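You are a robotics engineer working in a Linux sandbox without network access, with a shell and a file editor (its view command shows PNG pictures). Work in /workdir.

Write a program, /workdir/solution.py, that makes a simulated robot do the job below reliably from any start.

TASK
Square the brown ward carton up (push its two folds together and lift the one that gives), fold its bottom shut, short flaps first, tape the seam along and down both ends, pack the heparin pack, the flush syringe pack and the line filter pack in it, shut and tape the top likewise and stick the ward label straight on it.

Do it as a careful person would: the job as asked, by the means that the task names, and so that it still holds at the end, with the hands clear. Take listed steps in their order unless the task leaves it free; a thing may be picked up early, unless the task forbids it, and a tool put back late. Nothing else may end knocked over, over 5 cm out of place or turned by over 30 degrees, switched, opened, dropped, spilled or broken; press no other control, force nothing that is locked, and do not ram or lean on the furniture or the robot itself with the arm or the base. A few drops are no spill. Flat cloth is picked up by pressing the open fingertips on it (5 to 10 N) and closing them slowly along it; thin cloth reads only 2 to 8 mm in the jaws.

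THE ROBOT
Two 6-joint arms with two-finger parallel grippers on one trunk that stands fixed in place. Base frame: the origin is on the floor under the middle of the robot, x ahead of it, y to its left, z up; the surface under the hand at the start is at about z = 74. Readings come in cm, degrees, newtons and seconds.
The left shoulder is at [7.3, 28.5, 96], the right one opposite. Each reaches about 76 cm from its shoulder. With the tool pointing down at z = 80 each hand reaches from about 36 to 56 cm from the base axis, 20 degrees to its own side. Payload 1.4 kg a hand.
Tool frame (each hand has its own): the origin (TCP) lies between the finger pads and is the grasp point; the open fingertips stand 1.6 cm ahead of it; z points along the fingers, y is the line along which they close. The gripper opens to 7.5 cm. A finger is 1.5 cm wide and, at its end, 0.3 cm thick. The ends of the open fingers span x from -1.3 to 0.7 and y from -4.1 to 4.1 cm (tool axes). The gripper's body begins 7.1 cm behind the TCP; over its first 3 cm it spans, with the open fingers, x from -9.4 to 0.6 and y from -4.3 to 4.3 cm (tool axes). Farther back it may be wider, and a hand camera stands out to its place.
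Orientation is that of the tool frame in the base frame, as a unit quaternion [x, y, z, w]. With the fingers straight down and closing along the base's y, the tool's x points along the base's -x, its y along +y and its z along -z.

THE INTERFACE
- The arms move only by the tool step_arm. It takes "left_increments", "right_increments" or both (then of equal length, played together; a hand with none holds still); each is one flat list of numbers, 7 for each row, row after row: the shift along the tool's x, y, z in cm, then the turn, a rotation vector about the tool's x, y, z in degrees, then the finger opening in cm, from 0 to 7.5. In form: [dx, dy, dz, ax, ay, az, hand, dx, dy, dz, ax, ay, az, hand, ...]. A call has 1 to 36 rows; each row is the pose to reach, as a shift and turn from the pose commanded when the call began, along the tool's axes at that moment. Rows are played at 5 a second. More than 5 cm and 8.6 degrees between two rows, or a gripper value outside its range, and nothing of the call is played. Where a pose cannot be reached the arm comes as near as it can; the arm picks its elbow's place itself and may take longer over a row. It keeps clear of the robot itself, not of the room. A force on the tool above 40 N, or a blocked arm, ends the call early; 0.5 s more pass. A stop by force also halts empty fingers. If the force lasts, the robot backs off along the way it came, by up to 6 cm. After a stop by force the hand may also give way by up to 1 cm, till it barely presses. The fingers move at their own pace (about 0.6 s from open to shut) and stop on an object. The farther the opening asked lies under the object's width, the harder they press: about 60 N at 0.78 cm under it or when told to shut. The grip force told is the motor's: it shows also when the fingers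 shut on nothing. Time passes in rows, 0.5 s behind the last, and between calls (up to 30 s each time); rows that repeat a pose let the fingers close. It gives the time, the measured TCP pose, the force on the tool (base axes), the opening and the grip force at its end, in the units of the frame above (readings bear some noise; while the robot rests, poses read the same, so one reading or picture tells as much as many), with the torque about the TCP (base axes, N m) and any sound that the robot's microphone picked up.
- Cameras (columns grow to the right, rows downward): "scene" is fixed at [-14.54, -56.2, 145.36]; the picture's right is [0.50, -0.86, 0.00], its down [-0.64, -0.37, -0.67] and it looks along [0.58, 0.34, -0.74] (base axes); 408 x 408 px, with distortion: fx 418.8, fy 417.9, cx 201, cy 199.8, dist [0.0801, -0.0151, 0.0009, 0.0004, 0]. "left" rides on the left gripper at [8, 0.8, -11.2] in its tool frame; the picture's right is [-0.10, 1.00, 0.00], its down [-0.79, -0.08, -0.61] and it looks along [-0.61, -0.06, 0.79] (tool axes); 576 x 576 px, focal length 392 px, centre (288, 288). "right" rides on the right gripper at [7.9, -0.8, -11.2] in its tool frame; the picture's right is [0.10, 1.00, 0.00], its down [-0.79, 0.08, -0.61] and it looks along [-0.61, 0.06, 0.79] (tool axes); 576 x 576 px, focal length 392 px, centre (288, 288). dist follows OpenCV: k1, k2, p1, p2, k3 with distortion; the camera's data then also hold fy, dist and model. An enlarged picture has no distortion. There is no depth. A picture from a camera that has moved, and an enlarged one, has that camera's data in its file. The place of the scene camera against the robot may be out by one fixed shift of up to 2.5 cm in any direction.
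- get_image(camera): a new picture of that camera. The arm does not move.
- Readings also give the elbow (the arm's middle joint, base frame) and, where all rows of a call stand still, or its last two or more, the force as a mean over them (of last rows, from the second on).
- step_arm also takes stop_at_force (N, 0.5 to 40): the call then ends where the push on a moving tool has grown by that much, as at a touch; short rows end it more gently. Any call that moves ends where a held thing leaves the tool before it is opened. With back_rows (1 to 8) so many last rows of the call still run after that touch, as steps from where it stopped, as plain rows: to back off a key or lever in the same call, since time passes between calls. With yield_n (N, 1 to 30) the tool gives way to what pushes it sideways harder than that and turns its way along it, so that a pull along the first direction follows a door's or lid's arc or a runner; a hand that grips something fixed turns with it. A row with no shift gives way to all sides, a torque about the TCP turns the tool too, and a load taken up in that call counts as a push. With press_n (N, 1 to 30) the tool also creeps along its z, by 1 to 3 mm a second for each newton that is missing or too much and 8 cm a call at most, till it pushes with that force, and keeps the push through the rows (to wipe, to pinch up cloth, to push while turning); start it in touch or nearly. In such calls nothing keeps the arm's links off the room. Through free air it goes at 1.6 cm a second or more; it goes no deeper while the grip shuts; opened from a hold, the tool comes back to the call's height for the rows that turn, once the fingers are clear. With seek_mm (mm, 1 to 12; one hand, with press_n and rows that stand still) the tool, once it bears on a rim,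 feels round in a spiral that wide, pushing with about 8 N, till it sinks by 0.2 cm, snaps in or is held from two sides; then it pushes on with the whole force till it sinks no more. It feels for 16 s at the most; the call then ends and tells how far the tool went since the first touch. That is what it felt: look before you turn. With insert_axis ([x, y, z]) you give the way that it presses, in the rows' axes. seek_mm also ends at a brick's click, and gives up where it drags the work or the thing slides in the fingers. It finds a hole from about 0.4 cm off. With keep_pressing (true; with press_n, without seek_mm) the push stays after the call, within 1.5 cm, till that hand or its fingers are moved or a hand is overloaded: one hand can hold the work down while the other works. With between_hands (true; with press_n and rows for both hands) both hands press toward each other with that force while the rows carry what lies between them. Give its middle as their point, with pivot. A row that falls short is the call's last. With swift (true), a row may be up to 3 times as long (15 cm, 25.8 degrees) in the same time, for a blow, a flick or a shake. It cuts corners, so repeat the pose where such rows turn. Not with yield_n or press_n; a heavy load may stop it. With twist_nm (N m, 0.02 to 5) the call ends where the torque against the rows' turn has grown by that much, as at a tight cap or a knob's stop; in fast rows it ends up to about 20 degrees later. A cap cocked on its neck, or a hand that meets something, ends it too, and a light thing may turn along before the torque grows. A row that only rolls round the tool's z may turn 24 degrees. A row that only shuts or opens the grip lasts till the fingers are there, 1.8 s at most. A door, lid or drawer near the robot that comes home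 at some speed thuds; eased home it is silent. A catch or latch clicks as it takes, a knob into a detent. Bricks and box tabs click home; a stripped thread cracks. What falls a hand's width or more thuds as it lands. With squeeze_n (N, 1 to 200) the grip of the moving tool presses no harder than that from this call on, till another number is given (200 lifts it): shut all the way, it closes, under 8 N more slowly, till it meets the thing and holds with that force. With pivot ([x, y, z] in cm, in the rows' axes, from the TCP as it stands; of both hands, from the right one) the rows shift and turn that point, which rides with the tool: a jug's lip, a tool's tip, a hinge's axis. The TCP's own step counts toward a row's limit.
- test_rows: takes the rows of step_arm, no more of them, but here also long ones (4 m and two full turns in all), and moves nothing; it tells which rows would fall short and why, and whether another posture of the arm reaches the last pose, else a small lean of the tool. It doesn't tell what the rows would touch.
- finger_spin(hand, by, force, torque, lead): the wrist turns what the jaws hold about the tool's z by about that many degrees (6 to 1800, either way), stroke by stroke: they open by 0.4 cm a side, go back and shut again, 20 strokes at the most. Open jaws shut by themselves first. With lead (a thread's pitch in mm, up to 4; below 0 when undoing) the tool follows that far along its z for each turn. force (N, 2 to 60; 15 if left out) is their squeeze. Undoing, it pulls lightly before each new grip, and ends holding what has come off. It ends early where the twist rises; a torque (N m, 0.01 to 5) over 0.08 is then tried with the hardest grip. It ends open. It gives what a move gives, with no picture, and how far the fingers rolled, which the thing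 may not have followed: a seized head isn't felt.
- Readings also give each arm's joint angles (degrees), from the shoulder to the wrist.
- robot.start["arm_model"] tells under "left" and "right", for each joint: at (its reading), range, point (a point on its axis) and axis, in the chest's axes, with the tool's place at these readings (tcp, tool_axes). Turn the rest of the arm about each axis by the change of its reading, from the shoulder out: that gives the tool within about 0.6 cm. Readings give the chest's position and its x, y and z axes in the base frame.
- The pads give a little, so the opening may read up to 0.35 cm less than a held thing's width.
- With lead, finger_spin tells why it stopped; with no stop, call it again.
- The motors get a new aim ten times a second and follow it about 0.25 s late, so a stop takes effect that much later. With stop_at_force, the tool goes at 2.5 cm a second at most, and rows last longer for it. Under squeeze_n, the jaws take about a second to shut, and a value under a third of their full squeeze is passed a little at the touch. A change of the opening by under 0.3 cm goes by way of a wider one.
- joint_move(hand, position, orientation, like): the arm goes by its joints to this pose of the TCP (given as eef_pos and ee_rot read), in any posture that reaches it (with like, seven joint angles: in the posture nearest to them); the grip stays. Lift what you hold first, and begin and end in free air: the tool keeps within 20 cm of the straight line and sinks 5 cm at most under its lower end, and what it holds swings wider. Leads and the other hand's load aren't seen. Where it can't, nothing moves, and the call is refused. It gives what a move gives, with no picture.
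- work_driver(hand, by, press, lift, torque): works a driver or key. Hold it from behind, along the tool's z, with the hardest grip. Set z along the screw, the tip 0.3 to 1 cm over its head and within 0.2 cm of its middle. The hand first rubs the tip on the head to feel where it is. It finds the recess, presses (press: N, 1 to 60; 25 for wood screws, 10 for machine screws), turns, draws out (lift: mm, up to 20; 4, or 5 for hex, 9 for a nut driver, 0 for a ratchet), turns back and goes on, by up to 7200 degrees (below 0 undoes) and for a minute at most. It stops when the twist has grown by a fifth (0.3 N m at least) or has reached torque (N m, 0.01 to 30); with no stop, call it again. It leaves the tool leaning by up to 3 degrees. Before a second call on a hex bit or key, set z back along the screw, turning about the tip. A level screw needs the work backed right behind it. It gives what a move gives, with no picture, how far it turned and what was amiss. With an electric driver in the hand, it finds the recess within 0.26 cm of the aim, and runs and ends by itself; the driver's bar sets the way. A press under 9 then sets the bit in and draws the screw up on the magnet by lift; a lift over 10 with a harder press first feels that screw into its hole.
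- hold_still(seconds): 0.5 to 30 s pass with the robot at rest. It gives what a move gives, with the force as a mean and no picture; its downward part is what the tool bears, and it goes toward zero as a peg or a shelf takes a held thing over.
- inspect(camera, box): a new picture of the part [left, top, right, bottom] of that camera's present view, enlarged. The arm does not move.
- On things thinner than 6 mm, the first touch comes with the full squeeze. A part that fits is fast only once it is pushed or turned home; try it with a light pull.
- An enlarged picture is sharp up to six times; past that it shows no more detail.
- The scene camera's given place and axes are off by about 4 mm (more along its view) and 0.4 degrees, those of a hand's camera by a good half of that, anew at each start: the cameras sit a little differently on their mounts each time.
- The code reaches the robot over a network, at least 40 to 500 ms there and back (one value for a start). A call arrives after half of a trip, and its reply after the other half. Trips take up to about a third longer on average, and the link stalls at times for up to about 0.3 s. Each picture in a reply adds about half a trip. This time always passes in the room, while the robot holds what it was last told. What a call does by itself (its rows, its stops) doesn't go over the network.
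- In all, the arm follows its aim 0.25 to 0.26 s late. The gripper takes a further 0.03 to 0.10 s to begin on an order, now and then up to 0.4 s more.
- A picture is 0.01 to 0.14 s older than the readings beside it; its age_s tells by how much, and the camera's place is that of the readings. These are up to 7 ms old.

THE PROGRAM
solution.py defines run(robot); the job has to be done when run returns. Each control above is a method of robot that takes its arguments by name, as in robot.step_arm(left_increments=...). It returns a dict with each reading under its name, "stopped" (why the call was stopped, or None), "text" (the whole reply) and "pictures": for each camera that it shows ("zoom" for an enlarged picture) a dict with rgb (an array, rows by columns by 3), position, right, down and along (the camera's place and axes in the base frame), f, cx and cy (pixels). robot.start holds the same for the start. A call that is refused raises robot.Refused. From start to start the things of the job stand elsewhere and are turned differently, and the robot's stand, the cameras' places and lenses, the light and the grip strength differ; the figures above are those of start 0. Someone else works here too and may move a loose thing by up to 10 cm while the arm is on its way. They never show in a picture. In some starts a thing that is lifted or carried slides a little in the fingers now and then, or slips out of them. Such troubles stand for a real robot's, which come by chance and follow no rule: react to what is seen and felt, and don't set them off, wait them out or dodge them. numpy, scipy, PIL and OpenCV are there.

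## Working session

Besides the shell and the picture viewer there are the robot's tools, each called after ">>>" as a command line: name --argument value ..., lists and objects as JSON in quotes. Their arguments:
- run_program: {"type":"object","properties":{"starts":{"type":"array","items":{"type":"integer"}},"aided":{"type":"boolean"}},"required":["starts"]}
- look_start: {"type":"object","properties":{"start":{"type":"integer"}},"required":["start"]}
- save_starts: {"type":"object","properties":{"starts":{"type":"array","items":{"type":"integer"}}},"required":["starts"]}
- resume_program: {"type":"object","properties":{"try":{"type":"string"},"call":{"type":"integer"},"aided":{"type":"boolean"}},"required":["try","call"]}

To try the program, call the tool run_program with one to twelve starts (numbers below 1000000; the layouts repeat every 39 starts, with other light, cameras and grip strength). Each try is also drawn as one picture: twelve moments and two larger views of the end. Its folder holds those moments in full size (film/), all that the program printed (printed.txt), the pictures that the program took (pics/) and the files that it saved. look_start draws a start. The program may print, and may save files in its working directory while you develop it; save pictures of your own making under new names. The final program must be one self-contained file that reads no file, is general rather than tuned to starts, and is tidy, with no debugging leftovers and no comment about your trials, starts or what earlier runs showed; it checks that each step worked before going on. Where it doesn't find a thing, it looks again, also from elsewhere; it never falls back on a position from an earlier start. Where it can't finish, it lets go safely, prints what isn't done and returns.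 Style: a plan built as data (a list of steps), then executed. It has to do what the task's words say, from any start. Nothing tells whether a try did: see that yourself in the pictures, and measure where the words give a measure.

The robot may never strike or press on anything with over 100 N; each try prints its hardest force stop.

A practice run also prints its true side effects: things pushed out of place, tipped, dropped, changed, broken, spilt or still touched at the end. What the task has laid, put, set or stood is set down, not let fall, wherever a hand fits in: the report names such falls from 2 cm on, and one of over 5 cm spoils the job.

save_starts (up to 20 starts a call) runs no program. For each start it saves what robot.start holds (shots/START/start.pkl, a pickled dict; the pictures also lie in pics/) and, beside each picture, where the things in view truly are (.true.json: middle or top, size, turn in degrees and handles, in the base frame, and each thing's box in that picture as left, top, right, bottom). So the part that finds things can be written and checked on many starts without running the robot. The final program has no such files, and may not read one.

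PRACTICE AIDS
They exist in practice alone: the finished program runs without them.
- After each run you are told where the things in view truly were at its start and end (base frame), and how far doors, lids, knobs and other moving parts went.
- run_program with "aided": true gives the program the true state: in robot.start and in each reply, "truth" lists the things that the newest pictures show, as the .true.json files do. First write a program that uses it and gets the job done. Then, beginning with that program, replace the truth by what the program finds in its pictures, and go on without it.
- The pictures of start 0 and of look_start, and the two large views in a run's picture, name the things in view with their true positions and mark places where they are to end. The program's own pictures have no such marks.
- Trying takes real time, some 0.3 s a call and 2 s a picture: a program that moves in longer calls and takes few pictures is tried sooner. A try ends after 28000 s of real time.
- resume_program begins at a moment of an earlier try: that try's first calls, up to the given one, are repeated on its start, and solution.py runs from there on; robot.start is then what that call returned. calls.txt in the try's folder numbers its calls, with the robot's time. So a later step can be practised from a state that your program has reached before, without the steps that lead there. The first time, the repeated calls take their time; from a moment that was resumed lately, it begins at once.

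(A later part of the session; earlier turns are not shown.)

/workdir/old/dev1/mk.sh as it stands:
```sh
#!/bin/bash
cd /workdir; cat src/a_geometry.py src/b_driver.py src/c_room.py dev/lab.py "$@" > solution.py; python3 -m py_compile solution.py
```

```bash
cd /workdir && ls && wc -l src/*.py && cat dev/mk.sh && cat tmp/t5.py
```

```text
__pycache__
data.pkl
dev
old
pics
runs
shots
solution.py
src
start0
tmp
views.pkl
   258 src/a_geometry.py
   182 src/b_driver.py
   164 src/c_room.py
   247 src/d_vision.py
   208 src/e_things.py
   166 src/f_scene.py
    97 src/g_slide.py
   276 src/h_square.py
   155 src/i_fold.py
   290 src/j_tape.py
    82 src/k_turn.py
   124 src/l_pack.py
   191 src/m_label.py
    90 src/n_plan.py
  2530 total
#!/bin/bash
cd /workdir; cat src/*.py dev/harness.py "$@" > solution.py; python3 -m py_compile solution.py
exec(open('/workdir/tmp/vis.py').read())
exec(open('/workdir/dev/harness.py').read())
def job_for(v):
    j=object.__new__(Job); j.things={}; j.places=dict(v.rec['job'][0]); j.carton=Carton(*v.rec['job'][1]) if v.rec['job'][1] else None; j.calibration=v.cal; LOG['T']=v.T; LOG['fresh']=v.rec['fresh']; LOG['views']=[v.rec]; return j
ims=[]
for r,ns in (('093_start19',None),('093_start16',None),('093_start14',None),('093_start15',None),('093_start12',None),('093_start20',None)):
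    V=load('runs/'+r,lambda d:d['step']=='stick_label' and d['T'].get('ward label',{}).get('centre',[99])[0]<55 and 84<d['T']['ward label']['centre'][2]<87.5 and d['T']['ward label']['tilt']>1)
    for v in V[:2]:
        j=job_for(v); j.watch=lambda *a:[v]; t=label_on(j); print(r,v.rec['n'],end=' ')
        b=Pose; 
        import io,contextlib
        o=io.StringIO()
        with contextlib.redirect_stdout(o): j.see_label(v.hand,level(0,np.sign(t[1][1])*2.8,LID,90),5)
        print(o.getvalue().splitlines()[0])
V=load('runs/093_start13',lambda d:d['step']=='turn_over' and d['n']>357)
for k in (0,2,4):
    j=job_for(V[k]); LOG['views']=[V[k].rec,V[k+1].rec]
    for H in (ON_SIDE,ON_FLAPS,ON_BOTTOM): f=j.fit_carton(V[k:k+2],Carton([39,-19.5,90,0,0,0,0,0],H),4); print(H,f.doubt[:3])
V=load('runs/093_start20',lambda d:d['step']=='turn_over')
for vs,H0 in ((V[:2],ON_FLAPS),(V[-2:],ON_BOTTOM)):
    j=job_for(vs[0]); LOG['views']=[v.rec for v in vs]
    for H in (H0,ON_SIDE): j.fit_carton(vs,Carton(j.carton.values*([1]*8 if H==H0 else [1,1,1,0,0,0,0,0]),H),4)
```

```bash
cd /workdir && cat src/m_label.py && cat src/d_vision.py
```

```text
# ---------------------------------------------------------------- the label; its frame has y along it, away from the end that is pinched

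LABEL, LID = 'ward label', 0.6
PAPER = SHAPES[LABEL][1][1]
DROOPING = np.array([(x, y, -0.55 * (y + 5), 1) for x in (-3, 0, 3) for y in (-1, 1.5, 4)])
# Its places on the carton's top, each with a cost: lengthwise, beside the seam.
LABEL_SPOTS = [(abs(x) * 0.2 + abs(abs(y) - 2.8) * 0.5, level(x, y, LID, yaw)) for x in (0, -1.5, 1.5) for y in (2.8, -2.8, 1.5, -1.5) for yaw in (90, -90)]
PRESSES = np.array([(1.5, 1, 0), (2.3, 0.3, 0), (1.5, 3, 0), (2.3, 2.5, 0), (0, 2, 0), (0, 4, 0)])
SWERVE = 0.04  # pinched askew, the label turns by this share of that angle as it bends, and again as it is pressed flat
STROKES = [0.5, 2, 3.5, 5, -1, -2.4, -3.7, -5]


def on_label(aside, pitch, roll):
    """A hand that pinches the label's free end, pointing this far off its length."""
    return placing(np.array([np.clip(aside / 20, -1.9, 1.9), -4.2, 0]), pointing(90 + aside, pitch, roll), TIP)


class Labeller(Packer):
    label_way = label_place = None

    def fed_label(self):
        return foot(self.places[LABEL]) @ PAPER.pose

    def peeling(self, grip):
        """The hand's way before the label, onto it and off the feeder with it."""
        frame, back = self.fed_label(), unit(grip.R[:, 2] * [-1, -1, 0])
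        return [frame @ (grip + shift) for shift in (back * 5.5, ZERO, (0, -0.5, 2), (0, -2.5, 5), back * 3 + (0, -7, 7))]

    def laying(self, goal, aside, pitch, roll):
        """The hand's way down with the label, which trails over the carton till it lies flat, and out from under it."""
        grip = on_label(aside, pitch, roll)
        return [goal @ (grip + shift) for shift in ((0, 3, 9), (0, 2, 4), Z * 0.9, unit(grip.R[:, 2] * [-1, -1, 0]) * 2.4 + (0, -1.4, 1.2))]

    def pressing(self, hand, grip, spot, place):
        """Where the other hand may press the label's far half down, and what this hand takes up meanwhile."""
        way = self.laying(self.carton.frame @ spot, *grip)
        return place.at(PRESSES * [-np.sign(grip[0] + 0.1), 1, 1]), np.vstack([arm_balls(hand, pose, 1.2) for pose in (way[2] + Z * 1.2, *way[2:])])

    def choose_label_way(self):
        """The hand that takes the label, its grips at the feeder and over the carton, and the label's place there."""
        results = []
        for hand in SIDE:
            away = self.resting(OTHER[hand])
            gauge = self.gauge(hand, 3, (LABEL + ' 1',), away)
            grips = [(abs(aside + 50 * SIDE[hand]) * 0.01 + abs(pitch - 15) * 0.03, (aside, pitch, roll))
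                     for aside in range(-90, 91, 10) for pitch in (8, 15, 22, 30) for roll in (-90, 90)]
            grips = [(cost + 3 * max(0, 0.6 - room), grip) for cost, grip in grips
                     for room in [gauge([pose + Z * 0.3 for pose in self.peeling(on_label(*grip))], 0)[0]] if room > 0.1]
            choices = [(cost + (pitch - 15) * 0.03, (grip, (grip[0], pitch, grip[2]))) for cost, grip in grips for pitch in (15, 24, 33)]
            for cost, spot in LABEL_SPOTS:
                score, choice, room, _ = self.best(hand, choices, lambda choice: [
                    pose + Z * 0.8 for pose in self.laying(self.carton.frame @ spot, *choice[1])[::-1]], enough=0.8, opening=1, other=away)
                results += [(score - cost, hand, choice, spot)] * int(room > 0.1)
        best = -20, None
        for score, hand, (grip, over), spot in sorted(results, key=lambda result: -result[0]):
            if score > best[0]:
                spots, taken = self.pressing(hand, over, spot, spot)
                room = self.best(OTHER[hand], self.presses(OTHER[hand], spots), lambda pose: [pose], enough=1.1, opening=0, other=taken)[2]
                best = max(best, (score - 4 * max(0, 1 - room), (hand, grip, over, spot)), key=lambda pair: pair[0])
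                print('   label way', hand, grip, over, spot.p, spot.yaw, round(score, 1), round(room, 1))  #dev
        if best[1] is None:
            raise Trouble('no hand can take the label to the carton')
        return best[1]

    def peel_label(self):
        for _ in range(4):
            hand, grip, over, spot = self.choose_label_way()
            self.rest(OTHER[hand])
            if self.locate(LABEL, hand) > 2.5:
                continue
            self.arrive(hand, self.peeling(on_label(*grip))[0], 3)
            seen = self.places[LABEL]
            if self.refine(self.look(hand), {LABEL: seen}) and np.hypot(*(self.places[LABEL] - seen)[:2]) < 2:
                break
        way = self.peeling(on_label(*grip))
        print('   label at', self.places[LABEL], check(self, LABEL))  #dev
        self.arrive(hand, way[0], 3)
        for back in np.outer((0, -0.7, -1.4), self.fed_label().R[:, 1]):
            insist(self.move, hand, way[1] + back, speed=1)
            self.settle(hand, tries=1)
            caught = self.grip(hand, 0) > 0.15
            peek(self, 'label pinched', self.width(hand), label_miss(self, hand))  #dev
            if not caught:
                break
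            insist(self.grip, hand, 3)
        else:
            self.move(hand, way[0])
            raise Trouble("the fingers keep catching the feeder's lip")
        for pose in way[2:]:
            insist(self.move, hand, pose + back, speed=0.7)
        peek(self, 'label peeled', self.width(hand), label_miss(self, hand))  #dev
        return hand, over, spot

    def label_waits(self):
        """Whether the label is still to be seen on its feeder."""
        with suppress(Trouble):
            return self.locate(LABEL, OTHER[self.label_way[0]]) >= 0
        return False

    def see_label(self, hand, guess, tilt=0):
        """Fits the carton, and the label whose pinched end is raised by this tilt, to a picture from this hand.

        Returns the label's place in the carton's frame, or None."""
        expected, height = np.r_[guess.p[:2], guess.yaw, self.carton.values], self.carton.height

        def paper(values):
            place = level(values[0], values[1], 0.25 + 5.7 * sin(tilt), values[2]) @ Pose(ZERO, turn(X * -tilt))
            return [('pale', Box(Carton(values[3:], height).frame @ place, PAPER.size))]

        def both(values):
            return paper(values) + Carton(values[3:], height).parts()

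        for distance, pitch in ((30, 60), (40, 85), (24, 40)):
            views = self.watch(hand, self.carton.frame.at(guess.p), distance, pitch)
            cover = Cover(views, ['pale', 'card'])
            _, first = climb(lambda values: cover.sums(both(values)[::-1])[0], expected, (1, 1, 5, 1, 1, 3, 0, 0, 0, 0, 0), 3)
            fit = Fit(views, both, expected, (2, 2, 10, 3, 3, 8, 1, 0.5, 0.5, 0.5, 0.5), start=first)
            count, match = agreement(views, paper(fit.values))
            print('   label seen', fit.values[:6], fit.doubt[:3], count, round(match, 2), label_on(self))  #dev
            if count >= 20 and match > 0.4:
                return level(*fit.values[:2], LID, fit.values[2])
        return None

    def lay_label(self, hand, grip, spot):
        """Trails the label onto the carton, corrects its place, and lets it go while the other hand presses it down."""
        goal = spot @ level(0, 0, 0, -SWERVE * grip[0])
        aim, self.load[hand] = goal @ level(0, 0, 0, -SWERVE * grip[0]), carried(on_label(*grip).inverse(), DROOPING)
        self.arrive(hand, self.laying(self.carton.frame @ aim, *grip)[0])
        self.load[hand] = EMPTY
        for last in (False, False, False, True):
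            way = self.laying(self.carton.frame @ aim, *grip)
            insist(self.move, hand, *way[1:3], speed=0.7)
            self.settle(hand, tries=1)
            found = self.see_label(OTHER[hand], goal, 5)
            if not found and not self.setbacks:
                raise Trouble('the label did not come along to the carton')
            found = found or goal
            shift, angle = found.gap(goal)
            if last or shift < 1.3 and angle < 2.5:
                break
            aim = found.toward(goal, 0.8) @ found.inverse() @ aim
            insist(self.move, hand, way[1], speed=1)
        spots, taken = self.pressing(hand, grip, aim, found)
        holder = self.hold_down(OTHER[hand], spots, -Z * 10, other=taken)
        peek(self, 'label held', label_on(self))  #dev
        insist(self.grip, hand, 1.2)
        insist(self.move, hand, way[3], speed=0.6)
        self.let_go(OTHER[hand], holder)
        peek(self, 'label left', label_on(self))  #dev
        self.label_place = found

    def wipe_label(self, frame):
        """The right hand's shut fingertips rub the label down in strokes across it, while the left ones keep the carton from sliding."""
        def strokes(R):
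            across = frame.R[:, 0] * np.sign(frame.R[:, 0] @ R[:, 2]) * 3.1
            return [[placing(frame.at(Y * y) + across * end, R, TIP) for end in (1, -1)] for y in STROKES]

        def outermost(R):
            return [pose + Z * 0.5 for k in (3, -1) for pose in strokes(R)[k]]

        R = self.choose('right', postures('right', frame.p, range(-40, 41, 10), (30, 36, 41), (-90, 90), 36), outermost, opening=0, skip=('carton',), enough=2)
        self.arrive('right', strokes(R)[-1][0] + Z * 3, 0)
        holder, taken = None, np.vstack([arm_balls('right', pose, 0) for pose in outermost(R)]) + [0, 0, 0, 2]
        with suppress(Trouble):
            holder = self.hold_down('left', [(9.5, y, LID) for y in (-5.5, 0, 5.5)], -Z * 18, other=taken)
        way = [pose for start, end in strokes(R) for pose in
               (start + Z, start, *[pushing('right', pose, -Z * 8) for pose in (start, end, end)], end + Z)]
        self.move('right', *way, way[-1] + Z * 6, speed=1.6)
        if holder:
            self.let_go('left', holder)
        self.rest('left')

    def stick_label(self):
        self.find_carton(loose=0)
        if not self.label_place:
            if not self.label_way or self.label_waits():
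                self.label_way = self.peel_label()
            self.lay_label(*self.label_way)
        hand = self.label_way[0]
        self.rest(OTHER[hand], hand)
        self.label_place = self.see_label('right', self.label_place)
        if self.label_place:
            self.wipe_label(self.carton.frame @ self.label_place)
            self.label_place = self.see_label('right', self.label_place)
        if not self.label_place:
            self.grip(hand, 0)
            raise Trouble('the label has not stayed on the carton')
        if abs(wrap(self.label_place.yaw - 90, 180)) > 8:
            raise Trouble('the label does not lie straight on the carton')


# ---------------------------------------------------------------- pictures

def ramp(value, low, high):
    return np.clip((value - low) / (high - low), 0, 1)


def sample(image, pixels, outside=0.0):
    pixels = np.asarray(pixels, np.float32)
    return cv2.remap(image, pixels[..., 0], pixels[..., 1], cv2.INTER_LINEAR, borderValue=outside)


class View:
    """A hand camera's picture, split by colour. The hand truly stands a little off its reading: self.error tells how."""

    def __init__(self, picture, hand, read, width, other_balls, calibration, tables):
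        self.hand, self.tool, self.rgb = hand, calibration.true(hand, read), picture['rgb']
        given = Pose(picture['position'], np.column_stack([picture[k] for k in ('right', 'down', 'along')]))
        self.camera = self.tool @ calibration.mount(hand, read.inverse() @ given)
        self.focal, self.centre = picture['f'], np.array([picture['cx'], picture['cy']])
        self.eye, self.error, self.offset = self.camera, np.zeros(6), calibration.offset.copy()
        self.slopes = calibration.slopes(hand, self.tool, self.camera)
        red, green, blue = cv2.split(np.log(cv2.GaussianBlur(self.rgb.astype(np.float32), (0, 0), 0.8) + 1))
        warm, cool, light = red - green, blue - green, (red + green + blue) / 3
        greenish = (warm + cool < -0.12) & (warm < 0) & (cool > -0.3) & (light > 3.8)
        if greenish.sum() > 4000 or hand not in tables:
            tables.setdefault(hand, []).append([np.median(part[greenish]) if greenish.any() else usual
                                                for part, usual in ((warm, -0.12), (cool, -0.09), (light, 4.7))])
        table = np.median(tables[hand], axis=0).astype(np.float32)
        warm, cool, self.light = warm - table[0], cool - table[1], light - table[2]
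        self.orange, lit = warm - cool, ramp(self.light, -1.25, -0.95)
        self.colour = {
            'table': ramp(np.hypot(warm, cool), 0.13, 0.07) * lit,
            'card': ramp(warm, 0.17, 0.27) * ramp(cool + 0.1 * warm, -0.11, -0.19) * ramp(warm + cool, 0.45, 0.33) * lit,
            'tape': ramp(self.orange, 0.8, 0.95) * ramp(cool, -0.25, -0.35) * ramp(self.light, -2.3, -2),
            'red': ramp(warm + cool, 0.42, 0.6) * lit,
            'green': ramp(warm + cool, -0.2, -0.4) * ramp(cool, 0, -0.1) * lit,
            'blue': ramp(cool - warm, 0.25, 0.45) * ramp(cool, 0.15, 0.25) * lit,
            'white': ramp(np.hypot(warm - 0.17, cool - 0.05), 0.17, 0.11) * ramp(self.light, -0.3, -0.1),
            'pale': ramp(self.orange, 0.45, 0.3) * ramp(self.light, -1.0, -0.7),
            'dark': 1 - ramp(self.light, -0.85, -0.6)}
        self.colour['pack'] = (1 - self.colour['table']) * (1 - self.colour['card']) * ramp(self.light, -0.85, -0.6)
        plain = self.colour['table'] + self.colour['card'] + self.colour['tape'] + self.colour['red'] < 0.5
        robot = (self.paint([box.corners() for box in TRUNK.values()]) | self.blot(other_balls[-10:], 1.5)) & plain
        robot |= self.blot(other_balls[:-10], 1.5) & plain & (self.light < -0.15)
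        fingers = self.blot(arm_balls(hand, self.tool, width)[:20], 1.3) & (self.light < -0.7)
        fingers[430:, 40:540] = 1
        robot = cv2.morphologyEx(robot | fingers, cv2.MORPH_OPEN, np.ones((3, 3)))
        self.open = 1 - cv2.dilate(robot, np.ones((5, 5))).astype(np.float32)

    def blot(self, balls, margin):
        canvas = np.zeros(self.light.shape, np.uint8)
        for ball, place in zip(balls, self.camera.local(balls[:, :3])):
            if place[2] > ball[3] + 1:
                middle = np.clip(self.centre + self.focal * place[:2] / place[2], -5000, 5000)
                radius = self.focal * (ball[3] + margin) * np.linalg.norm(place) / place[2] ** 2 + 8
                cv2.circle(canvas, tuple(int(k) for k in middle), int(min(radius, 3000)), 1, -1)
        return canvas

    def true(self, pose, error=None):
        """Where something that rides on the hand truly is."""
        error = self.error if error is None else error
        return pose.turned(error[:3], self.tool.p) + error[3:]

    def adjust(self, error):
        self.error = np.array(error)
        self.eye = self.true(self.camera)

    def project(self, points, error=None):
        local = (self.eye if error is None else self.true(self.camera, error)).local(points)
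        return self.centre + self.focal * local[..., :2] / np.maximum(local[..., 2:], 1)

    def ground(self, pixels, height):
        """Where the rays through these pixels meet a level plane."""
        rays = np.insert((np.asarray(pixels, float) - self.centre) / self.focal, 2, 1, axis=-1) @ self.eye.R.T
        return self.eye.p + rays * ((height - self.eye.p[2]) / np.minimum(rays[..., 2:], -0.05))

    def outline(self, corners):
        """The outline of a convex body in the picture, cut off in front of the lens."""
        local = self.eye.local(corners)
        front, behind = local[local[:, 2] > 2], local[local[:, 2] <= 2]
        if len(behind) and len(front):
            share = (front[:, None, 2:] - 2) / (front[:, None, 2:] - behind[None, :, 2:])
            front = np.vstack([front, (front[:, None] + (behind[None] - front[:, None]) * share).reshape(-1, 3)])
        return cv2.convexHull(np.float32(self.centre + self.focal * front[:, :2] / front[:, 2:]))[:, 0] if len(front) else None

    def paint(self, bodies, scale=1, inks=None):
        canvas = np.zeros((self.rgb.shape[0] // scale, self.rgb.shape[1] // scale), np.uint8)
        for k, outline in enumerate(map(self.outline, bodies)):
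            if outline is not None:
                cv2.fillConvexPoly(canvas, np.int32((outline + 0.5) * 16 / scale - 8), inks[k] if inks else 1, shift=4)
        return canvas

    def evidence(self, colour, scale, screens=()):
        """For each pixel of a smaller picture, how much it speaks for (+1) or against (-1) this colour."""
        size = self.rgb.shape[1] // scale, self.rgb.shape[0] // scale
        evidence = cv2.resize((2 * self.colour[colour] - 1) * self.open, size, interpolation=cv2.INTER_AREA)
        return np.where(self.paint([box.corners() for box in screens], scale), np.maximum(evidence, 0), evidence)

    def without(self, boxes):
        """The same view with the pale pixels of these boxes taken out."""
        view, pale = copy(self), cv2.dilate(np.uint8(self.colour['pack'] > 0.5), np.ones((3, 3)))
        view.open = self.open * (1 - self.paint([box.corners() for box in boxes]) * pale)
        return view


def agreement(views, parts, screens=()):
    """How many points of the parts' outline the pictures bear out, and their share of those in view."""
    marks = np.vstack([edge_marks(view, parts, 3, screens) for view in views])
    found = marks[marks[:, 8] == 0, 7] > 0
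    return found.sum(), found.sum() / max(1, len(found))


def edge_marks(view, parts, reach, screens=()):
    """Points on the visible edges of the (colour, box) parts, and where the picture has the edge, up to 'reach' pixels off.

    Gives rows of: two corner numbers, the share between them, the edge's normal, the place found and a weight."""
    eye, corners = view.eye, [box.corners() for _, box in parts]
    covered = {colour: view.paint([c for c, part in zip(corners, parts) if part[0] == colour]).astype(np.float32) for colour, _ in parts}
    steps, marks, first = np.arange(-reach - 3, reach + 4), [], 0
    for (colour, box), points in zip(parts, corners):
        first += len(points)
        depth, pixels = eye.local(points)[:, 2], view.project(points)
        if depth.min() < 1.5:
            continue
        hull = cv2.convexHull(np.float32(pixels), returnPoints=False)[:, 0]
        rows = [(i, j, (k + 0.5) / count) for i, j in zip(hull, np.roll(hull, -1))
                for count in [min(60, int(np.linalg.norm(pixels[i] - pixels[j]) / 7 + 0.4))] for k in range(count)]
        if not rows:
            continue
        rows = np.array(rows)
        i, j, share = rows[:, 0].astype(int), rows[:, 1].astype(int), rows[:, 2:]
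        spots = points[i] + (points[j] - points[i]) * share
        place, along = view.project(spots), pixels[j] - pixels[i]
        normal = along[:, ::-1] * [1, -1] / np.linalg.norm(along, axis=1)[:, None]
        normal *= np.sign(((place - pixels.mean(axis=0)) * normal).sum(axis=1))[:, None]
        line = place[:, None] + normal[:, None] * steps[None, :, None]
        clear = sample(view.open, line) > 0.9
        seen = clear[:, reach:reach + 7].all(axis=1)
        for other in [part[1] for part in parts if part[1] is not box and type(part[1]) is Box] + list(screens):
            seen &= ~other.hides(eye.p, spots)
        inner = sample(covered[colour], line[:, reach + 6:reach + 7])[:, 0] > 0.5
        profile = np.where(inner[:, None], sample(view.light, line) * 5, sample(view.colour[colour], line))
        fall = sum(profile[:, 3 - k:len(steps) - 3 - k] - profile[:, 3 + k:len(steps) - 3 + k] for k in (1, 2, 3)) / 3
        fall = np.where(inner[:, None], np.minimum(np.abs(fall), 0.5) + 0.05 * np.abs(fall), fall)
        fall *= clear[:, :-6] & clear[:, 6:]
        best = np.argmax(fall * (1 - 0.3 * (steps[3:-3] / reach) ** 2), axis=1)
        weight = (fall.max(axis=1) > 0.3) * np.where(inner, 0.4 * (reach < 9), 1)
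        found = place + normal * (best - reach)[:, None]
        marks.append(np.column_stack([i + first - len(points), j + first - len(points), share, normal, found, weight, inner])[seen])
    return np.vstack(marks) if marks else np.zeros((0, 9))


class Fit:
    """Fits the numbers of a model so that its edges lie on those of the pictures; with a calibration, also the views' errors."""

    def __init__(self, views, model, guess, spread, calibration=None, reaches=(14, 9, 6, 4, 3), screens=(), start=None):
        self.views, self.model, count = views, model, len(guess)
        state = np.concatenate([guess if start is None else start] + [view.error for view in views]).astype(float)
        prior, firmness = np.array(guess, float), np.diag(np.array(spread, float) ** -2)
        if calibration:
            links = np.vstack([view.slopes for view in views])
            doubt = calibration.doubt + np.diag(calibration.DRIFT ** 2)
            expected = np.concatenate([view.slopes @ (calibration.offset - view.offset) for view in views])
            scatter = links @ doubt @ links.T + np.diag(np.tile(calibration.EACH_VIEW, len(views)) ** 2)
            prior, firmness = np.r_[prior, expected], block_diag(firmness, np.linalg.inv(scatter))
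        free = len(prior)
        for reach in reaches:
            parts = model(state[:count])
            marks = [edge_marks(view, parts, reach, screens) for view in views]
            weight = np.vstack(marks)[:, 7]
            miss = self.misses(state, marks)
            slopes = np.column_stack([(self.misses(state + step, marks) - miss) / 0.01 for step in np.eye(len(state))[:free] * 0.01])
            for _ in range(4):
                trust = weight / (1 + (miss / (0.4 * reach)) ** 2) ** 1.5 / 16
                curvature = slopes.T * trust @ slopes + firmness
                state[:free] -= np.linalg.solve(curvature, slopes.T * trust @ miss + firmness @ (state[:free] - prior))
                miss = self.misses(state, marks)
            for view, error in zip(views, state[count:].reshape(-1, 6)):
                view.adjust(error)
        left = np.linalg.inv(curvature)
        self.values, self.doubt = state[:count], np.sqrt(np.diag(left))[:count]
        self.count, self.match = agreement(views, model(self.values), screens)
        if calibration:
            gain = doubt @ links.T @ np.linalg.inv(scatter)
            self.learned = calibration.offset + gain @ (state[count:] - expected), doubt - gain @ (scatter - left[count:, count:]) @ gain.T

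    def misses(self, state, marks):
        count = len(state) - 6 * len(self.views)
        corners, misses = np.vstack([box.corners() for _, box in self.model(state[:count])]), []
        for view, error, rows in zip(self.views, state[count:].reshape(-1, 6), marks):
            one, two = corners[rows[:, 0].astype(int)], corners[rows[:, 1].astype(int)]
            misses.append(((view.project(one + (two - one) * rows[:, 2:3], error) - rows[:, 5:7]) * rows[:, 3:5]).sum(axis=1))
        return np.concatenate(misses)


def climb(score, start, steps, rounds=5):
    """A pattern search for the highest score."""
    here, steps = np.array(start, float), np.array(steps, float)
    best = score(here)
    for _ in range(rounds):
        for _ in range(12):
            before = here
            for step in np.diag(steps)[steps > 0]:
                for trial in (here + step, here - step):
                    value = score(trial)
                    if value > best:
                        here, best = trial, value
                        break
            if here is before:
                break
            value = score(2 * here - before)
            if value > best:
                here, best = 2 * here - before, value
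        steps = steps / 2
    return best, here


LENS, SIGHT = np.array([8, 0, -11.2]), unit([-0.25, 0, 1])


class Eyes(Mover):
    def __init__(self, robot):
        super().__init__(robot)
        self.tables = {}

    def look(self, *hands):
        return [View(self.call('get_image', camera=hand)['pictures'][hand], hand, self.read(hand), self.width(hand),
                     arm_balls(OTHER[hand], self.pose(OTHER[hand]), self.width(OTHER[hand])), self.calibration, self.tables)
                for hand in hands]

    def learn(self, fit):
        self.calibration.offset, self.calibration.doubt = fit.learned
        for hand in SIDE:
            self.take_stock(hand)

    def watch(self, hand, target, distance=32, pitch=70, opening=None, facing=ZERO):
        """Takes a picture with the target well in view; if it faces one way, from that side."""
        def poses(choice):
            return [placing(target, choice[0], LENS + SIGHT * choice[1])]

        rolls = range(-105, 106, 15) if facing.any() else range(-60, 61, 30)
        choices = [(cost + abs(more) * 0.06 + 8 * facing @ R @ SIGHT, (R, distance + more)) for more in (-10, -5, 0, 5, 10, 18)
                   for cost, R in postures(hand, target, range(-30, 31, 15), range(30, 91, 10), rolls, pitch)]
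        self.travel(hand, *poses(self.choose(hand, choices, poses, enough=3, opening=opening)), opening)
        return self.look(hand)
```

```bash
cd /workdir && cat tmp/vis.py && cat dev/harness.py && cat src/n_plan.py && cat src/c_room.py
```

```text
exec(open('/workdir/tmp/env.py').read())
import glob,json
from PIL import Image
def load(run,sel=lambda d:True,fresh=False):
    D=pickle.load(open(run+'/views.pkl','rb')); fs=[f for f in sorted(glob.glob(run+'/pics/*.png')) if '/000_' not in f and ('left' in f or 'right' in f)][-len(D):]
    for d,f in zip(D,fs): d['file']=f
    D=[d for d in D if sel(d)]; V=[]; tables={}; cal=Calibration()
    for d in D:
        h=d['hand']; fs=[d['file']]
        pic=dict(d['pic'],rgb=np.array(Image.open(fs[0]).convert('RGB')))
        if not fresh: cal=Calibration(); cal.offset,cal.doubt=d['cal']; tables=d['tables']
        v=View(pic,h,Pose(*d['read']),d['width'],d['other'],cal,tables); v.rec=d; v.T=d['T']; v.cal=cal; V.append(v)
    return V
COL=dict(table=(0,160,0),card=(200,140,60),white=(255,255,255),tape=(255,200,0),red=(255,0,0),green=(0,255,200),blue=(0,0,255))
def classes(v):
    im=np.zeros(v.rgb.shape)+90*(1-v.colour['dark'][...,None])
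    for k,c in COL.items(): a=v.colour[k][...,None]; im=im*(1-a)+a*np.array(c)
    im[v.open<.5]=(120,0,120); return im.astype(np.uint8)
def overlay(v,parts,marks=True,col=(0,255,255)):
    im=v.rgb.copy()
    for c,b in parts:
        o=v.outline(b.corners())
        if o is not None: cv2.polylines(im,[np.int32(o*16)],True,col,1,cv2.LINE_AA,4)
    if marks:
        for m in edge_marks(v,parts,4): cv2.circle(im,(int(m[5]),int(m[6])),1,(255,0,0) if m[7]==0 else (0,0,255) if m[8] else (255,255,0),-1)
    return im
def sheet(ims,cols=4,size=300,out='tmp/m.png'):
    ims=[cv2.resize(i,(size,size),interpolation=cv2.INTER_AREA) for i in ims]; ims+=[ims[0]*0]*(-len(ims)%cols)
    Image.fromarray(np.vstack([np.hstack(ims[k:k+cols]) for k in range(0,len(ims),cols)])).save(out)

def truthplace(T,name):
    if name=='flat carton':
        a=np.array(T['left wall']['centre']); k=np.array(T['back wall']['centre']); return np.array([*((a*15+k*22)/37)[:2],bearing(a-k)])
    t=T[{'tape gun':'red tape gun'}.get(name,name)]; return np.array([*t['centre'][:2],t['yaw']])
def miss(T,name,p):
    try: d=np.array(p)-truthplace(T,name)
    except KeyError: return None
    d[2]=wrap(d[2],360 if name in('tape gun','ward label') else 180); return d.round(1)


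# ---- development harness
import pickle, base64, time, traceback
from copy import deepcopy
np.set_printoptions(precision=2, suppress=True, linewidth=190)
KNOWN = ['t:', 'chest', 'stops so far', 'stopped in'] + [h + k for h in SIDE for k in ('_eef', '_ee_rot', '_ft_', '_gripper_w', '_finger_f', '_joint a', '_elbow', '_mean f', ' joints allow')]
LOG = dict(n=0, T={}, fresh=[], views=[], step='')
def note(r):
    if r.get('truth') is not None: LOG['fresh'] = []
    for t in r.get('truth') or []:
        k = t['name'].replace('brown ward carton ', ''); LOG['T'][k] = t; LOG['fresh'].append(k)
_call, _look = Arms.call, Eyes.look
def call(self, name, **kw):
    LOG['n'] += 1; r = _call(self, name, **kw); note(r); LOG['last'] = r
    if name == 'test_rows':
        if 'other arm' in r['text']: print('  ? refused', LOG['n'], [f.name for f in traceback.extract_stack()][-5:-2])
    elif name not in ('get_image', 'inspect'):
        extra = [l[:170] for l in r['text'].split('\n') if not any(l.startswith(p) for p in KNOWN)]
        if extra: print('  !', LOG['n'], extra)
        if 'other arm' in r['text']:
            A, L = (arm_balls(h, self.read(h), self.width(h)) for h in ('right', 'left')); G = cdist(A[:, :3], L[:, :3]) - A[:, None, 3] - L[None, :, 3]
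            i, j = np.unravel_index(G.argmin(), G.shape); print('  ! gap', round(G.min(), 1), i, j, [r[h + '_joint angles'] for h in ('right', 'left')])
    return r
def look(self, *hands):
    out = []
    for h in hands:
        out += _look(self, h); p = LOG['last']['pictures'][h]; P = self.read(h); O = self.pose(OTHER[h])
        LOG['views'].append(dict(n=LOG['n'], step=str(LOG['step']), job=(dict(self.places), self.carton and (self.carton.values, self.carton.height)), hand=h, pic={k: v for k, v in p.items() if k != 'rgb'}, read=(P.p, P.R), width=self.width(h), other=arm_balls(OTHER[h], O, self.width(OTHER[h])),
                                 cal=(self.calibration.offset.copy(), self.calibration.doubt.copy()), T=dict(LOG['T']), fresh=list(LOG['fresh']), tables=deepcopy(self.tables)))
    pickle.dump(LOG['views'], open('views.pkl', 'wb'))
    return out
Arms.call, Eyes.look = call, look
def truth(*tag):
    T = LOG['T']; c = T.get('brown ward carton', {}) if 'brown ward carton' in LOG['fresh'] else {}
    print(f"#{LOG['n']}", *tag, *([c['centre'], c['yaw'], c['tilt']] if c else []), ' '.join(f"{''.join(w[0] for w in k.split())}={t['now']:.0f}" for k, t in sorted(T.items()) if 'now' in t and k in LOG['fresh'] and k != 'back wall' and (abs(t['now']) > .5)))

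def peek(job, *tag, cams=('scene',)):
    seen = []
    for c in cams: job.call('get_image', camera=c); seen += LOG['fresh']
    LOG['fresh'] = seen; T = LOG['T']
    truth(*tag, *[f"{k[0]}{T[k]['centre']}" for k in ('left wall', 'right wall', 'back wall') if k in seen])
def check(job, *names):
    T = LOG['T']; out = []
    for n in names or job.places:
        try:
            if n == 'flat carton':
                a = np.array(T['left wall']['centre']); k = np.array(T['back wall']['centre']); p = np.array([*((a * 15 + k * 22) / 37)[:2], bearing(a - k)])
            else: t = T[{'tape gun': 'red tape gun'}.get(n, n)]; p = np.array([*t['centre'][:2], t['yaw']])
            d = job.places[n] - p; d[2] = wrap(d[2], 180); out.append(f'{n[:3]}{d.round(1)}')
        except KeyError: pass
    return ' '.join(out)
def carton_miss(v):
    T = LOG['T']; seen = set(k for d in LOG['views'][-2:] for k in d['fresh'])
    if not all(k in seen for k in ('left wall', 'right wall')): return ''
    a, b = np.array(T['left wall']['centre']), np.array(T['right wall']['centre'])
    return 'miss', np.r_[v[:2] - (a + b)[:2] / 2, wrap(v[2] - bearing(a - b), 180)].round(1), ' '.join(f"{''.join(w[0] for w in k.split())}={t['now']:.0f}" for k, t in sorted(T.items()) if 'now' in t and k in seen and k != 'back wall' and abs(t['now']) > 3)
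def gun_miss(job, frame, v):
    T = LOG['T']
    if not all(k in LOG['fresh'] for k in ('red tape gun', 'left wall', 'right wall')): return ''
    a, b = np.array(T['left wall']['centre']), np.array(T['right wall']['centre']); B = level(*(a + b)[:2] / 2, 0, bearing(a - b))
    return 'miss', (level(*v[:2], 0, v[2]).local(frame.at(0, 0, 2.9)) - B.local(T['red tape gun']['centre'])).round(1), T['red tape gun']['tilt']
def snapshot(job, name):
    state = {k: v for k, v in job.__dict__.items() if k not in ('robot', 'reading')}
    def plain(o):
        if isinstance(o, (Pose, Box, Desk, Carton, Calibration)): return ('@', type(o).__name__, plain(o.__dict__))
        if isinstance(o, dict): return {k: plain(v) for k, v in o.items()}
        if isinstance(o, (tuple, list)): return type(o)(plain(v) for v in o)
        return o
    pickle.dump((plain(state), LOG['T']), open(f"state_{LOG['n']:03d}_{name}.pkl", 'wb'))
def restore(job, blob):
    def rich(o):
        if isinstance(o, tuple) and len(o) == 3 and isinstance(o[0], str) and o[0] == '@':
            x = object.__new__(globals()[o[1]]); x.__dict__.update(rich(o[2])); return x
        if isinstance(o, dict): return {k: rich(v) for k, v in o.items()}
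        if isinstance(o, (tuple, list)): return type(o)(rich(v) for v in o)
        return o
    state, LOG['T'] = pickle.loads(base64.b64decode(blob)); job.__dict__.update(rich(state))
RESUME = None
LAST = 99
import builtins
def begin(job):
    global print
    file = open('log.txt', 'w')
    def print(*a, **k):
        builtins.print(*a, **k, file=file, flush=True)
        if str(a[0]).startswith(('Trouble', 'Not done', 'The carton')): builtins.print(LOG['n'], str(a[0])[:150])
    note(job.robot.start)
    if RESUME and job.robot.start.get('t', 0) > 5: restore(job, RESUME[2]); LOG['n'] = RESUME[0]; return RESUME[1]
    return 0
def where(e): print('TROUBLE', LOG['n'], type(e).__name__, [f'{f.name}:{f.lineno}' for f in traceback.extract_tb(e.__traceback__)][1:])
def ended(job, k, t): print(f"== {k} {PLAN[k][1]} #{LOG['n']} {time.time() - t:.0f}s cpu {time.process_time():.0f}", check(job) if k == 0 else ''); snapshot(job, k + 1)

def label_miss(job, hand):
    t = LOG['T'].get('ward label'); return t and (job.pose(hand).local(t['centre']).round(1), t['yaw'], t['tilt'])
def label_on(job):
    T = LOG['T']; t = T['ward label']; a, b = np.array(T['left wall']['centre']), np.array(T['right wall']['centre']); B = level(*(a + b)[:2] / 2, TABLE + ON_BOTTOM, bearing(a - b))
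    return 'true', B.local(t['centre']).round(1), round(wrap(t['yaw'] - B.yaw)), t['tilt'], t.get('foot_top_z'), 'ward label' in LOG['fresh']


# ---------------------------------------------------------------- the job

PLAN = [('find the things', 'survey'),
        ('square the carton up', 'square_up'),
        ('lay the tape gun ready', 'stage_gun'),
        ("fold the bottom's short flaps", 'fold_short_flaps', 149),
        ("fold the bottom's long flaps", 'fold_long_flaps', 'site'),
        ('tape the bottom', 'tape'),
        ('turn the carton over', 'turn_over'),
        ('find a place for packing', 'choose_pack_site'),
        *[('pack the ' + name, 'pack', name) for name in PACKS],
        ('set the carton out for folding', 'straighten', 'turn_site'),
        ("fold the top's short flaps", 'fold_short_flaps', 140),
        ("fold the top's long flaps", 'fold_long_flaps', 'turn_site'),
        ('tape the top', 'tape'),
        ('stick the label on', 'stick_label'),
        ('put the tape gun back', 'return_gun'),
        ('clear the hands', 'rest', 'left', 'right')]


class Job(Labeller):
    def back_off(self, hand):
        """Lets go of a flap, and takes a hand out of a tight spot by the freest way."""
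        self.sent[hand], self.lag[hand] = self.read(hand), Pose()
        self.take_stock(hand)
        here = self.command[hand]
        if self.opening[hand] == 0 and 0.1 < self.width(hand) < 0.9:
            if not self.carton and here.p[2] > TABLE + 20:
                self.move(hand, here + Z * (TABLE + 19 - here.p[2]), speed=1.5)
            insist(self.grip, hand, 2.5)
            insist(self.move, hand, self.command[hand] @ Pose(Z * -6), speed=1.5)
        for _ in range(5):
            here, gauge = self.command[hand], self.gauge(hand)
            if gauge([here])[0] > 1.2:
                return
            ways = [unit(Z * up - here.R[:, 2] * back) * 4 for up, back in ((1, 0), (1, 1), (0, 1))]
            insist(self.move, hand, here + max(ways, key=lambda way: gauge([here + way / 2])[0] + gauge([here + way])[0]), speed=1.2)

    def free_hands(self):
        """Lays back what is held, or notes where it fell, and brings both hands to rest."""
        self.load['left'] = EMPTY
        if self.held and not self.holds():
            self.put(self.held, (*(self.pose('right') @ self.hold.inverse()).p[:2], self.lying[2]))
            self.dropped, self.held = self.held, None
        if not self.held:
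            self.release()
        for hand in SIDE:
            self.back_off(hand)
        self.rest('left')
        if self.held:
            self.lay(self.held, self.lying, OPEN)
        self.rest('right')

    def attempt(self, words, step, *arguments):
        """Does one step of the plan; after trouble it frees the hands, looks again and tries anew. True, if it worked."""
        for self.setbacks in range(3):
            try:
                if self.setbacks and self.carton:
                    self.find_carton(loose=12)
                if self.dropped == GUN:
                    self.locate(GUN, 'right')
                    self.dropped = None
                getattr(self, step)(*arguments)
                return True
            except Exception as trouble:
                print('Trouble while trying to %s: %s' % (words, trouble))
                where(trouble)  #dev
            for _ in range(2):
                try:
                    self.free_hands()
                    break
                except Exception as trouble:
                    print('Trouble while freeing the hands: %s' % trouble)
                    where(trouble)  #dev
        return False


def run(robot):
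    job = Job(robot)
    first = begin(job)  #dev
    for k, step in enumerate(PLAN):
        if not first <= k < LAST: continue  #dev
        LOG['step'] = step[1]; t = time.time()  #dev
        if not job.attempt(*step):
            print('Not done: ' + '; '.join(words for words, *_ in PLAN[k:]))
            return
        ended(job, k, t)  #dev
    print('The carton is packed, taped and labelled.')


# ---------------------------------------------------------------- keeping clear of things

def pointing(azimuth, pitch, roll=0):
    """Tool axes for fingers that point this far below the horizon; without roll the camera hangs under them."""
    return axes(heading(azimuth, -pitch), x=heading(azimuth, -pitch - 90)) @ turn(Z * roll)


def radial(hand, point):
    return bearing(point - shoulder(hand))


def post(hand, azimuth, reach, height, pitch, roll=0):
    return Pose(shoulder(hand) * [1, 1, 0] + heading(azimuth) * reach + Z * height, pointing(azimuth, pitch, roll))


def postures(hand, point, swings, pitches, rolls=(0,), pitch=None):
    """Tool axes for work at a point, each with a cost for how far it is from the plainest."""
    pitch = np.mean(pitches) if pitch is None else pitch
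    return [(abs(a) * 0.008 + abs(p - pitch) * 0.015 + abs(r) * 0.004, pointing(radial(hand, point) + a, p, r))
            for a, p, r in product(swings, pitches, rolls)]


EMPTY = np.zeros((0, 4))


class Mover(Arms):
    """Chooses postures and ways that keep clear of the boxes in self.things."""

    def __init__(self, robot):
        super().__init__(robot)
        self.things, self.load = {}, {hand: EMPTY for hand in SIDE}

    def home(self, hand):
        """Where a hand rests: drawn in, and turned as far to its own side as the room allows."""
        poses = [post(hand, azimuth, 20, 98, 96) for azimuth in ((-10, -24, -38) if hand == 'left' else (-60,))]
        wall = self.things.get('left wall')
        return next((pose for pose in poses if wall and Obstacles({'wall': wall}).nearest(arm_balls(hand, pose, OPEN))[0] > 6), poses[-1])

    def resting(self, hand):
        return arm_balls(hand, self.home(hand), OPEN)

    def balls(self, hand, pose=None, opening=None, q=None):
        pose, opening = pose or self.command[hand], self.opening[hand] if opening is None else opening
        opening = self.width(hand) if len(self.load[hand]) else opening
        return np.vstack([arm_balls(hand, pose, opening, q), carried(pose, self.load[hand])])

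    def gauge(self, hand, opening=None, skip=(), other=None, extra=(), apart=1):
        """A function that gives the least clearance (cm) of the arm at some poses, and what limits it.

        Five degrees to a joint's end count as 1 cm, and so do 2.5 cm to the other arm beyond what they are to keep apart."""
        obstacles = Obstacles({**TRUNK, **self.things, **dict(extra), 'table': Box(Pose(Z * (TABLE - 10)), (400, 400, 20))}, skip)
        other = self.balls(OTHER[hand]) if other is None else other

        def room(poses, floor=-99):
            angles, least = [], (99, '')
            for pose in poses:
                q, margin = inverse(hand, pose)
                angles.append(q)
                least = min(least, (margin / 5, 'reach'))
                if least[0] <= floor:
                    return least
            for pose, q in zip(poses, angles):
                balls = self.balls(hand, pose, opening, q)
                least = min(least, obstacles.nearest(balls), (99 if 'arm' in skip else (between(balls, other) - apart) / 2.5, 'arm'))
                if least[0] <= floor:
                    break
            return least
        return room

    def best(self, hand, choices, poses, enough=2.5, **options):
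        """Of (cost, choice) pairs the one whose poses have the most room for their cost: (score, choice, room, limit)."""
        best, gauge = (-99, None, -99, 'reach'), self.gauge(hand, **options)
        for cost, choice in sorted(choices, key=lambda pair: pair[0]):
            if enough - cost <= best[0]:
                break
            room, limit = gauge(poses(choice), best[0] + cost)
            score = min(room, enough, 4 * room - 1.5) - cost
            if score > best[0]:
                best = score, choice, room, limit
        return best

    def too_close(self, hand, poses, opening):
        """Asks the robot about poses near the other arm. If it refuses them, returns the gap that they leave."""
        opening, other = self.opening[hand] if opening is None else opening, self.balls(OTHER[hand])
        gaps = [between(arm_balls(hand, pose, opening), other) for pose in poses]
        rows = [(self.for_motors(hand, pose), opening) for pose, gap in zip(poses, gaps) if gap < 9]
        if rows and 'other arm' in self.call('test_rows', **{hand + '_increments': self.increments(hand, rows[::1 + len(rows) // 36])})['text']:
            return max(min(gaps), 0.1)
        return None

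    def choose(self, hand, choices, poses, **options):
        apart = 1
        for _ in range(6):
            _, choice, room, limit = self.best(hand, choices, poses, apart=apart, **options)
            if room < 0.1:
                break
            refused = 'other' not in options and 'arm' not in options.get('skip', ()) and self.too_close(hand, poses(choice), options.get('opening'))
            if not refused:
                return choice
            apart = refused + 0.5
        raise Trouble('no room for the %s hand (%s)' % (hand, limit))

    def route(self, hand, goal, opening=None, skip=()):
        """A path to the goal that keeps clear of everything."""
        start, opening = self.command[hand], self.opening[hand] if opening is None else opening
        gauge = self.gauge(hand, opening, skip)
        ends = [(pose.p, gauge([pose])[0] - 0.3) for pose in (start, goal)]
        want = np.clip(min(room for _, room in ends), 1.2, 2.5)

        def clearance(poses, floor):
            """Near its ends a way may be as tight as they are."""
            least = 99
            for pose in poses:
                room = gauge([pose])[0]
                if room < min(there + 0.2 * max(0, np.linalg.norm(pose.p - end) - 2) for end, there in ends):
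                    least = min(least, room)
                if least <= floor:
                    break
            return least

        def raised(pose, up, back):
            return pose + (Z * up - pose.R[:, 2] * back)

        lifts = [(0, 0), (5, 0), (0, 6), (6, 6), (12, 0), (12, 8), (20, 6)]
        ways = [(sum(a) + sum(b), [raised(p, *lift) for p, lift in ((start, a), (goal, b)) if any(lift)]) for a in lifts for b in lifts]
        ways = [way for _, way in sorted(ways, key=lambda pair: pair[0])]
        middle = (inverse(hand, start)[0] + inverse(hand, goal)[0]) / 2
        spread = np.random.default_rng(0).normal(size=(150, 6)) * [20, 25, 25, 25, 20, 30]
        for k, q in enumerate(np.clip(middle + spread, LIMITS[:, 0] + 15, LIMITS[:, 1] - 15)):
            way = ways[k % 25]
            ways.append(way[:1] + [forward(hand, q)[0]] + way[1:])
        best, score = None, 0.3
        for way in ways:
            if clearance(way, score) <= score:
                continue
            try:
                path = self.swing(hand, *way, goal, opening=opening)
            except Trouble:
                continue
            room = clearance([pose for pose, _ in path], score)
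            if room > score and not self.too_close(hand, [pose for pose, _ in path], opening):
                best, score = path, room
            if score >= want:
                break
        if best is None:
            raise Trouble('no free way for the %s hand (%s)' % (hand, gauge([start, goal])[1]))
        return [(start, opening)] * (5 if opening < self.opening[hand] - 1 else 0) + best

    def travel(self, hand, goal, opening=None, skip=()):
        self.lag[hand] = Pose()
        self.take_stock(hand)
        if max(self.command[hand].gap(goal)) < 0.5 and opening in (None, self.opening[hand]):
            return
        self.play({hand: self.route(hand, goal, opening, skip)})

    def arrive(self, hand, goal, opening=None, skip=()):
        self.travel(hand, goal, opening, skip)
        self.settle(hand)

    def rest(self, *hands):
        for hand in hands:
            self.travel(hand, self.home(hand))
```

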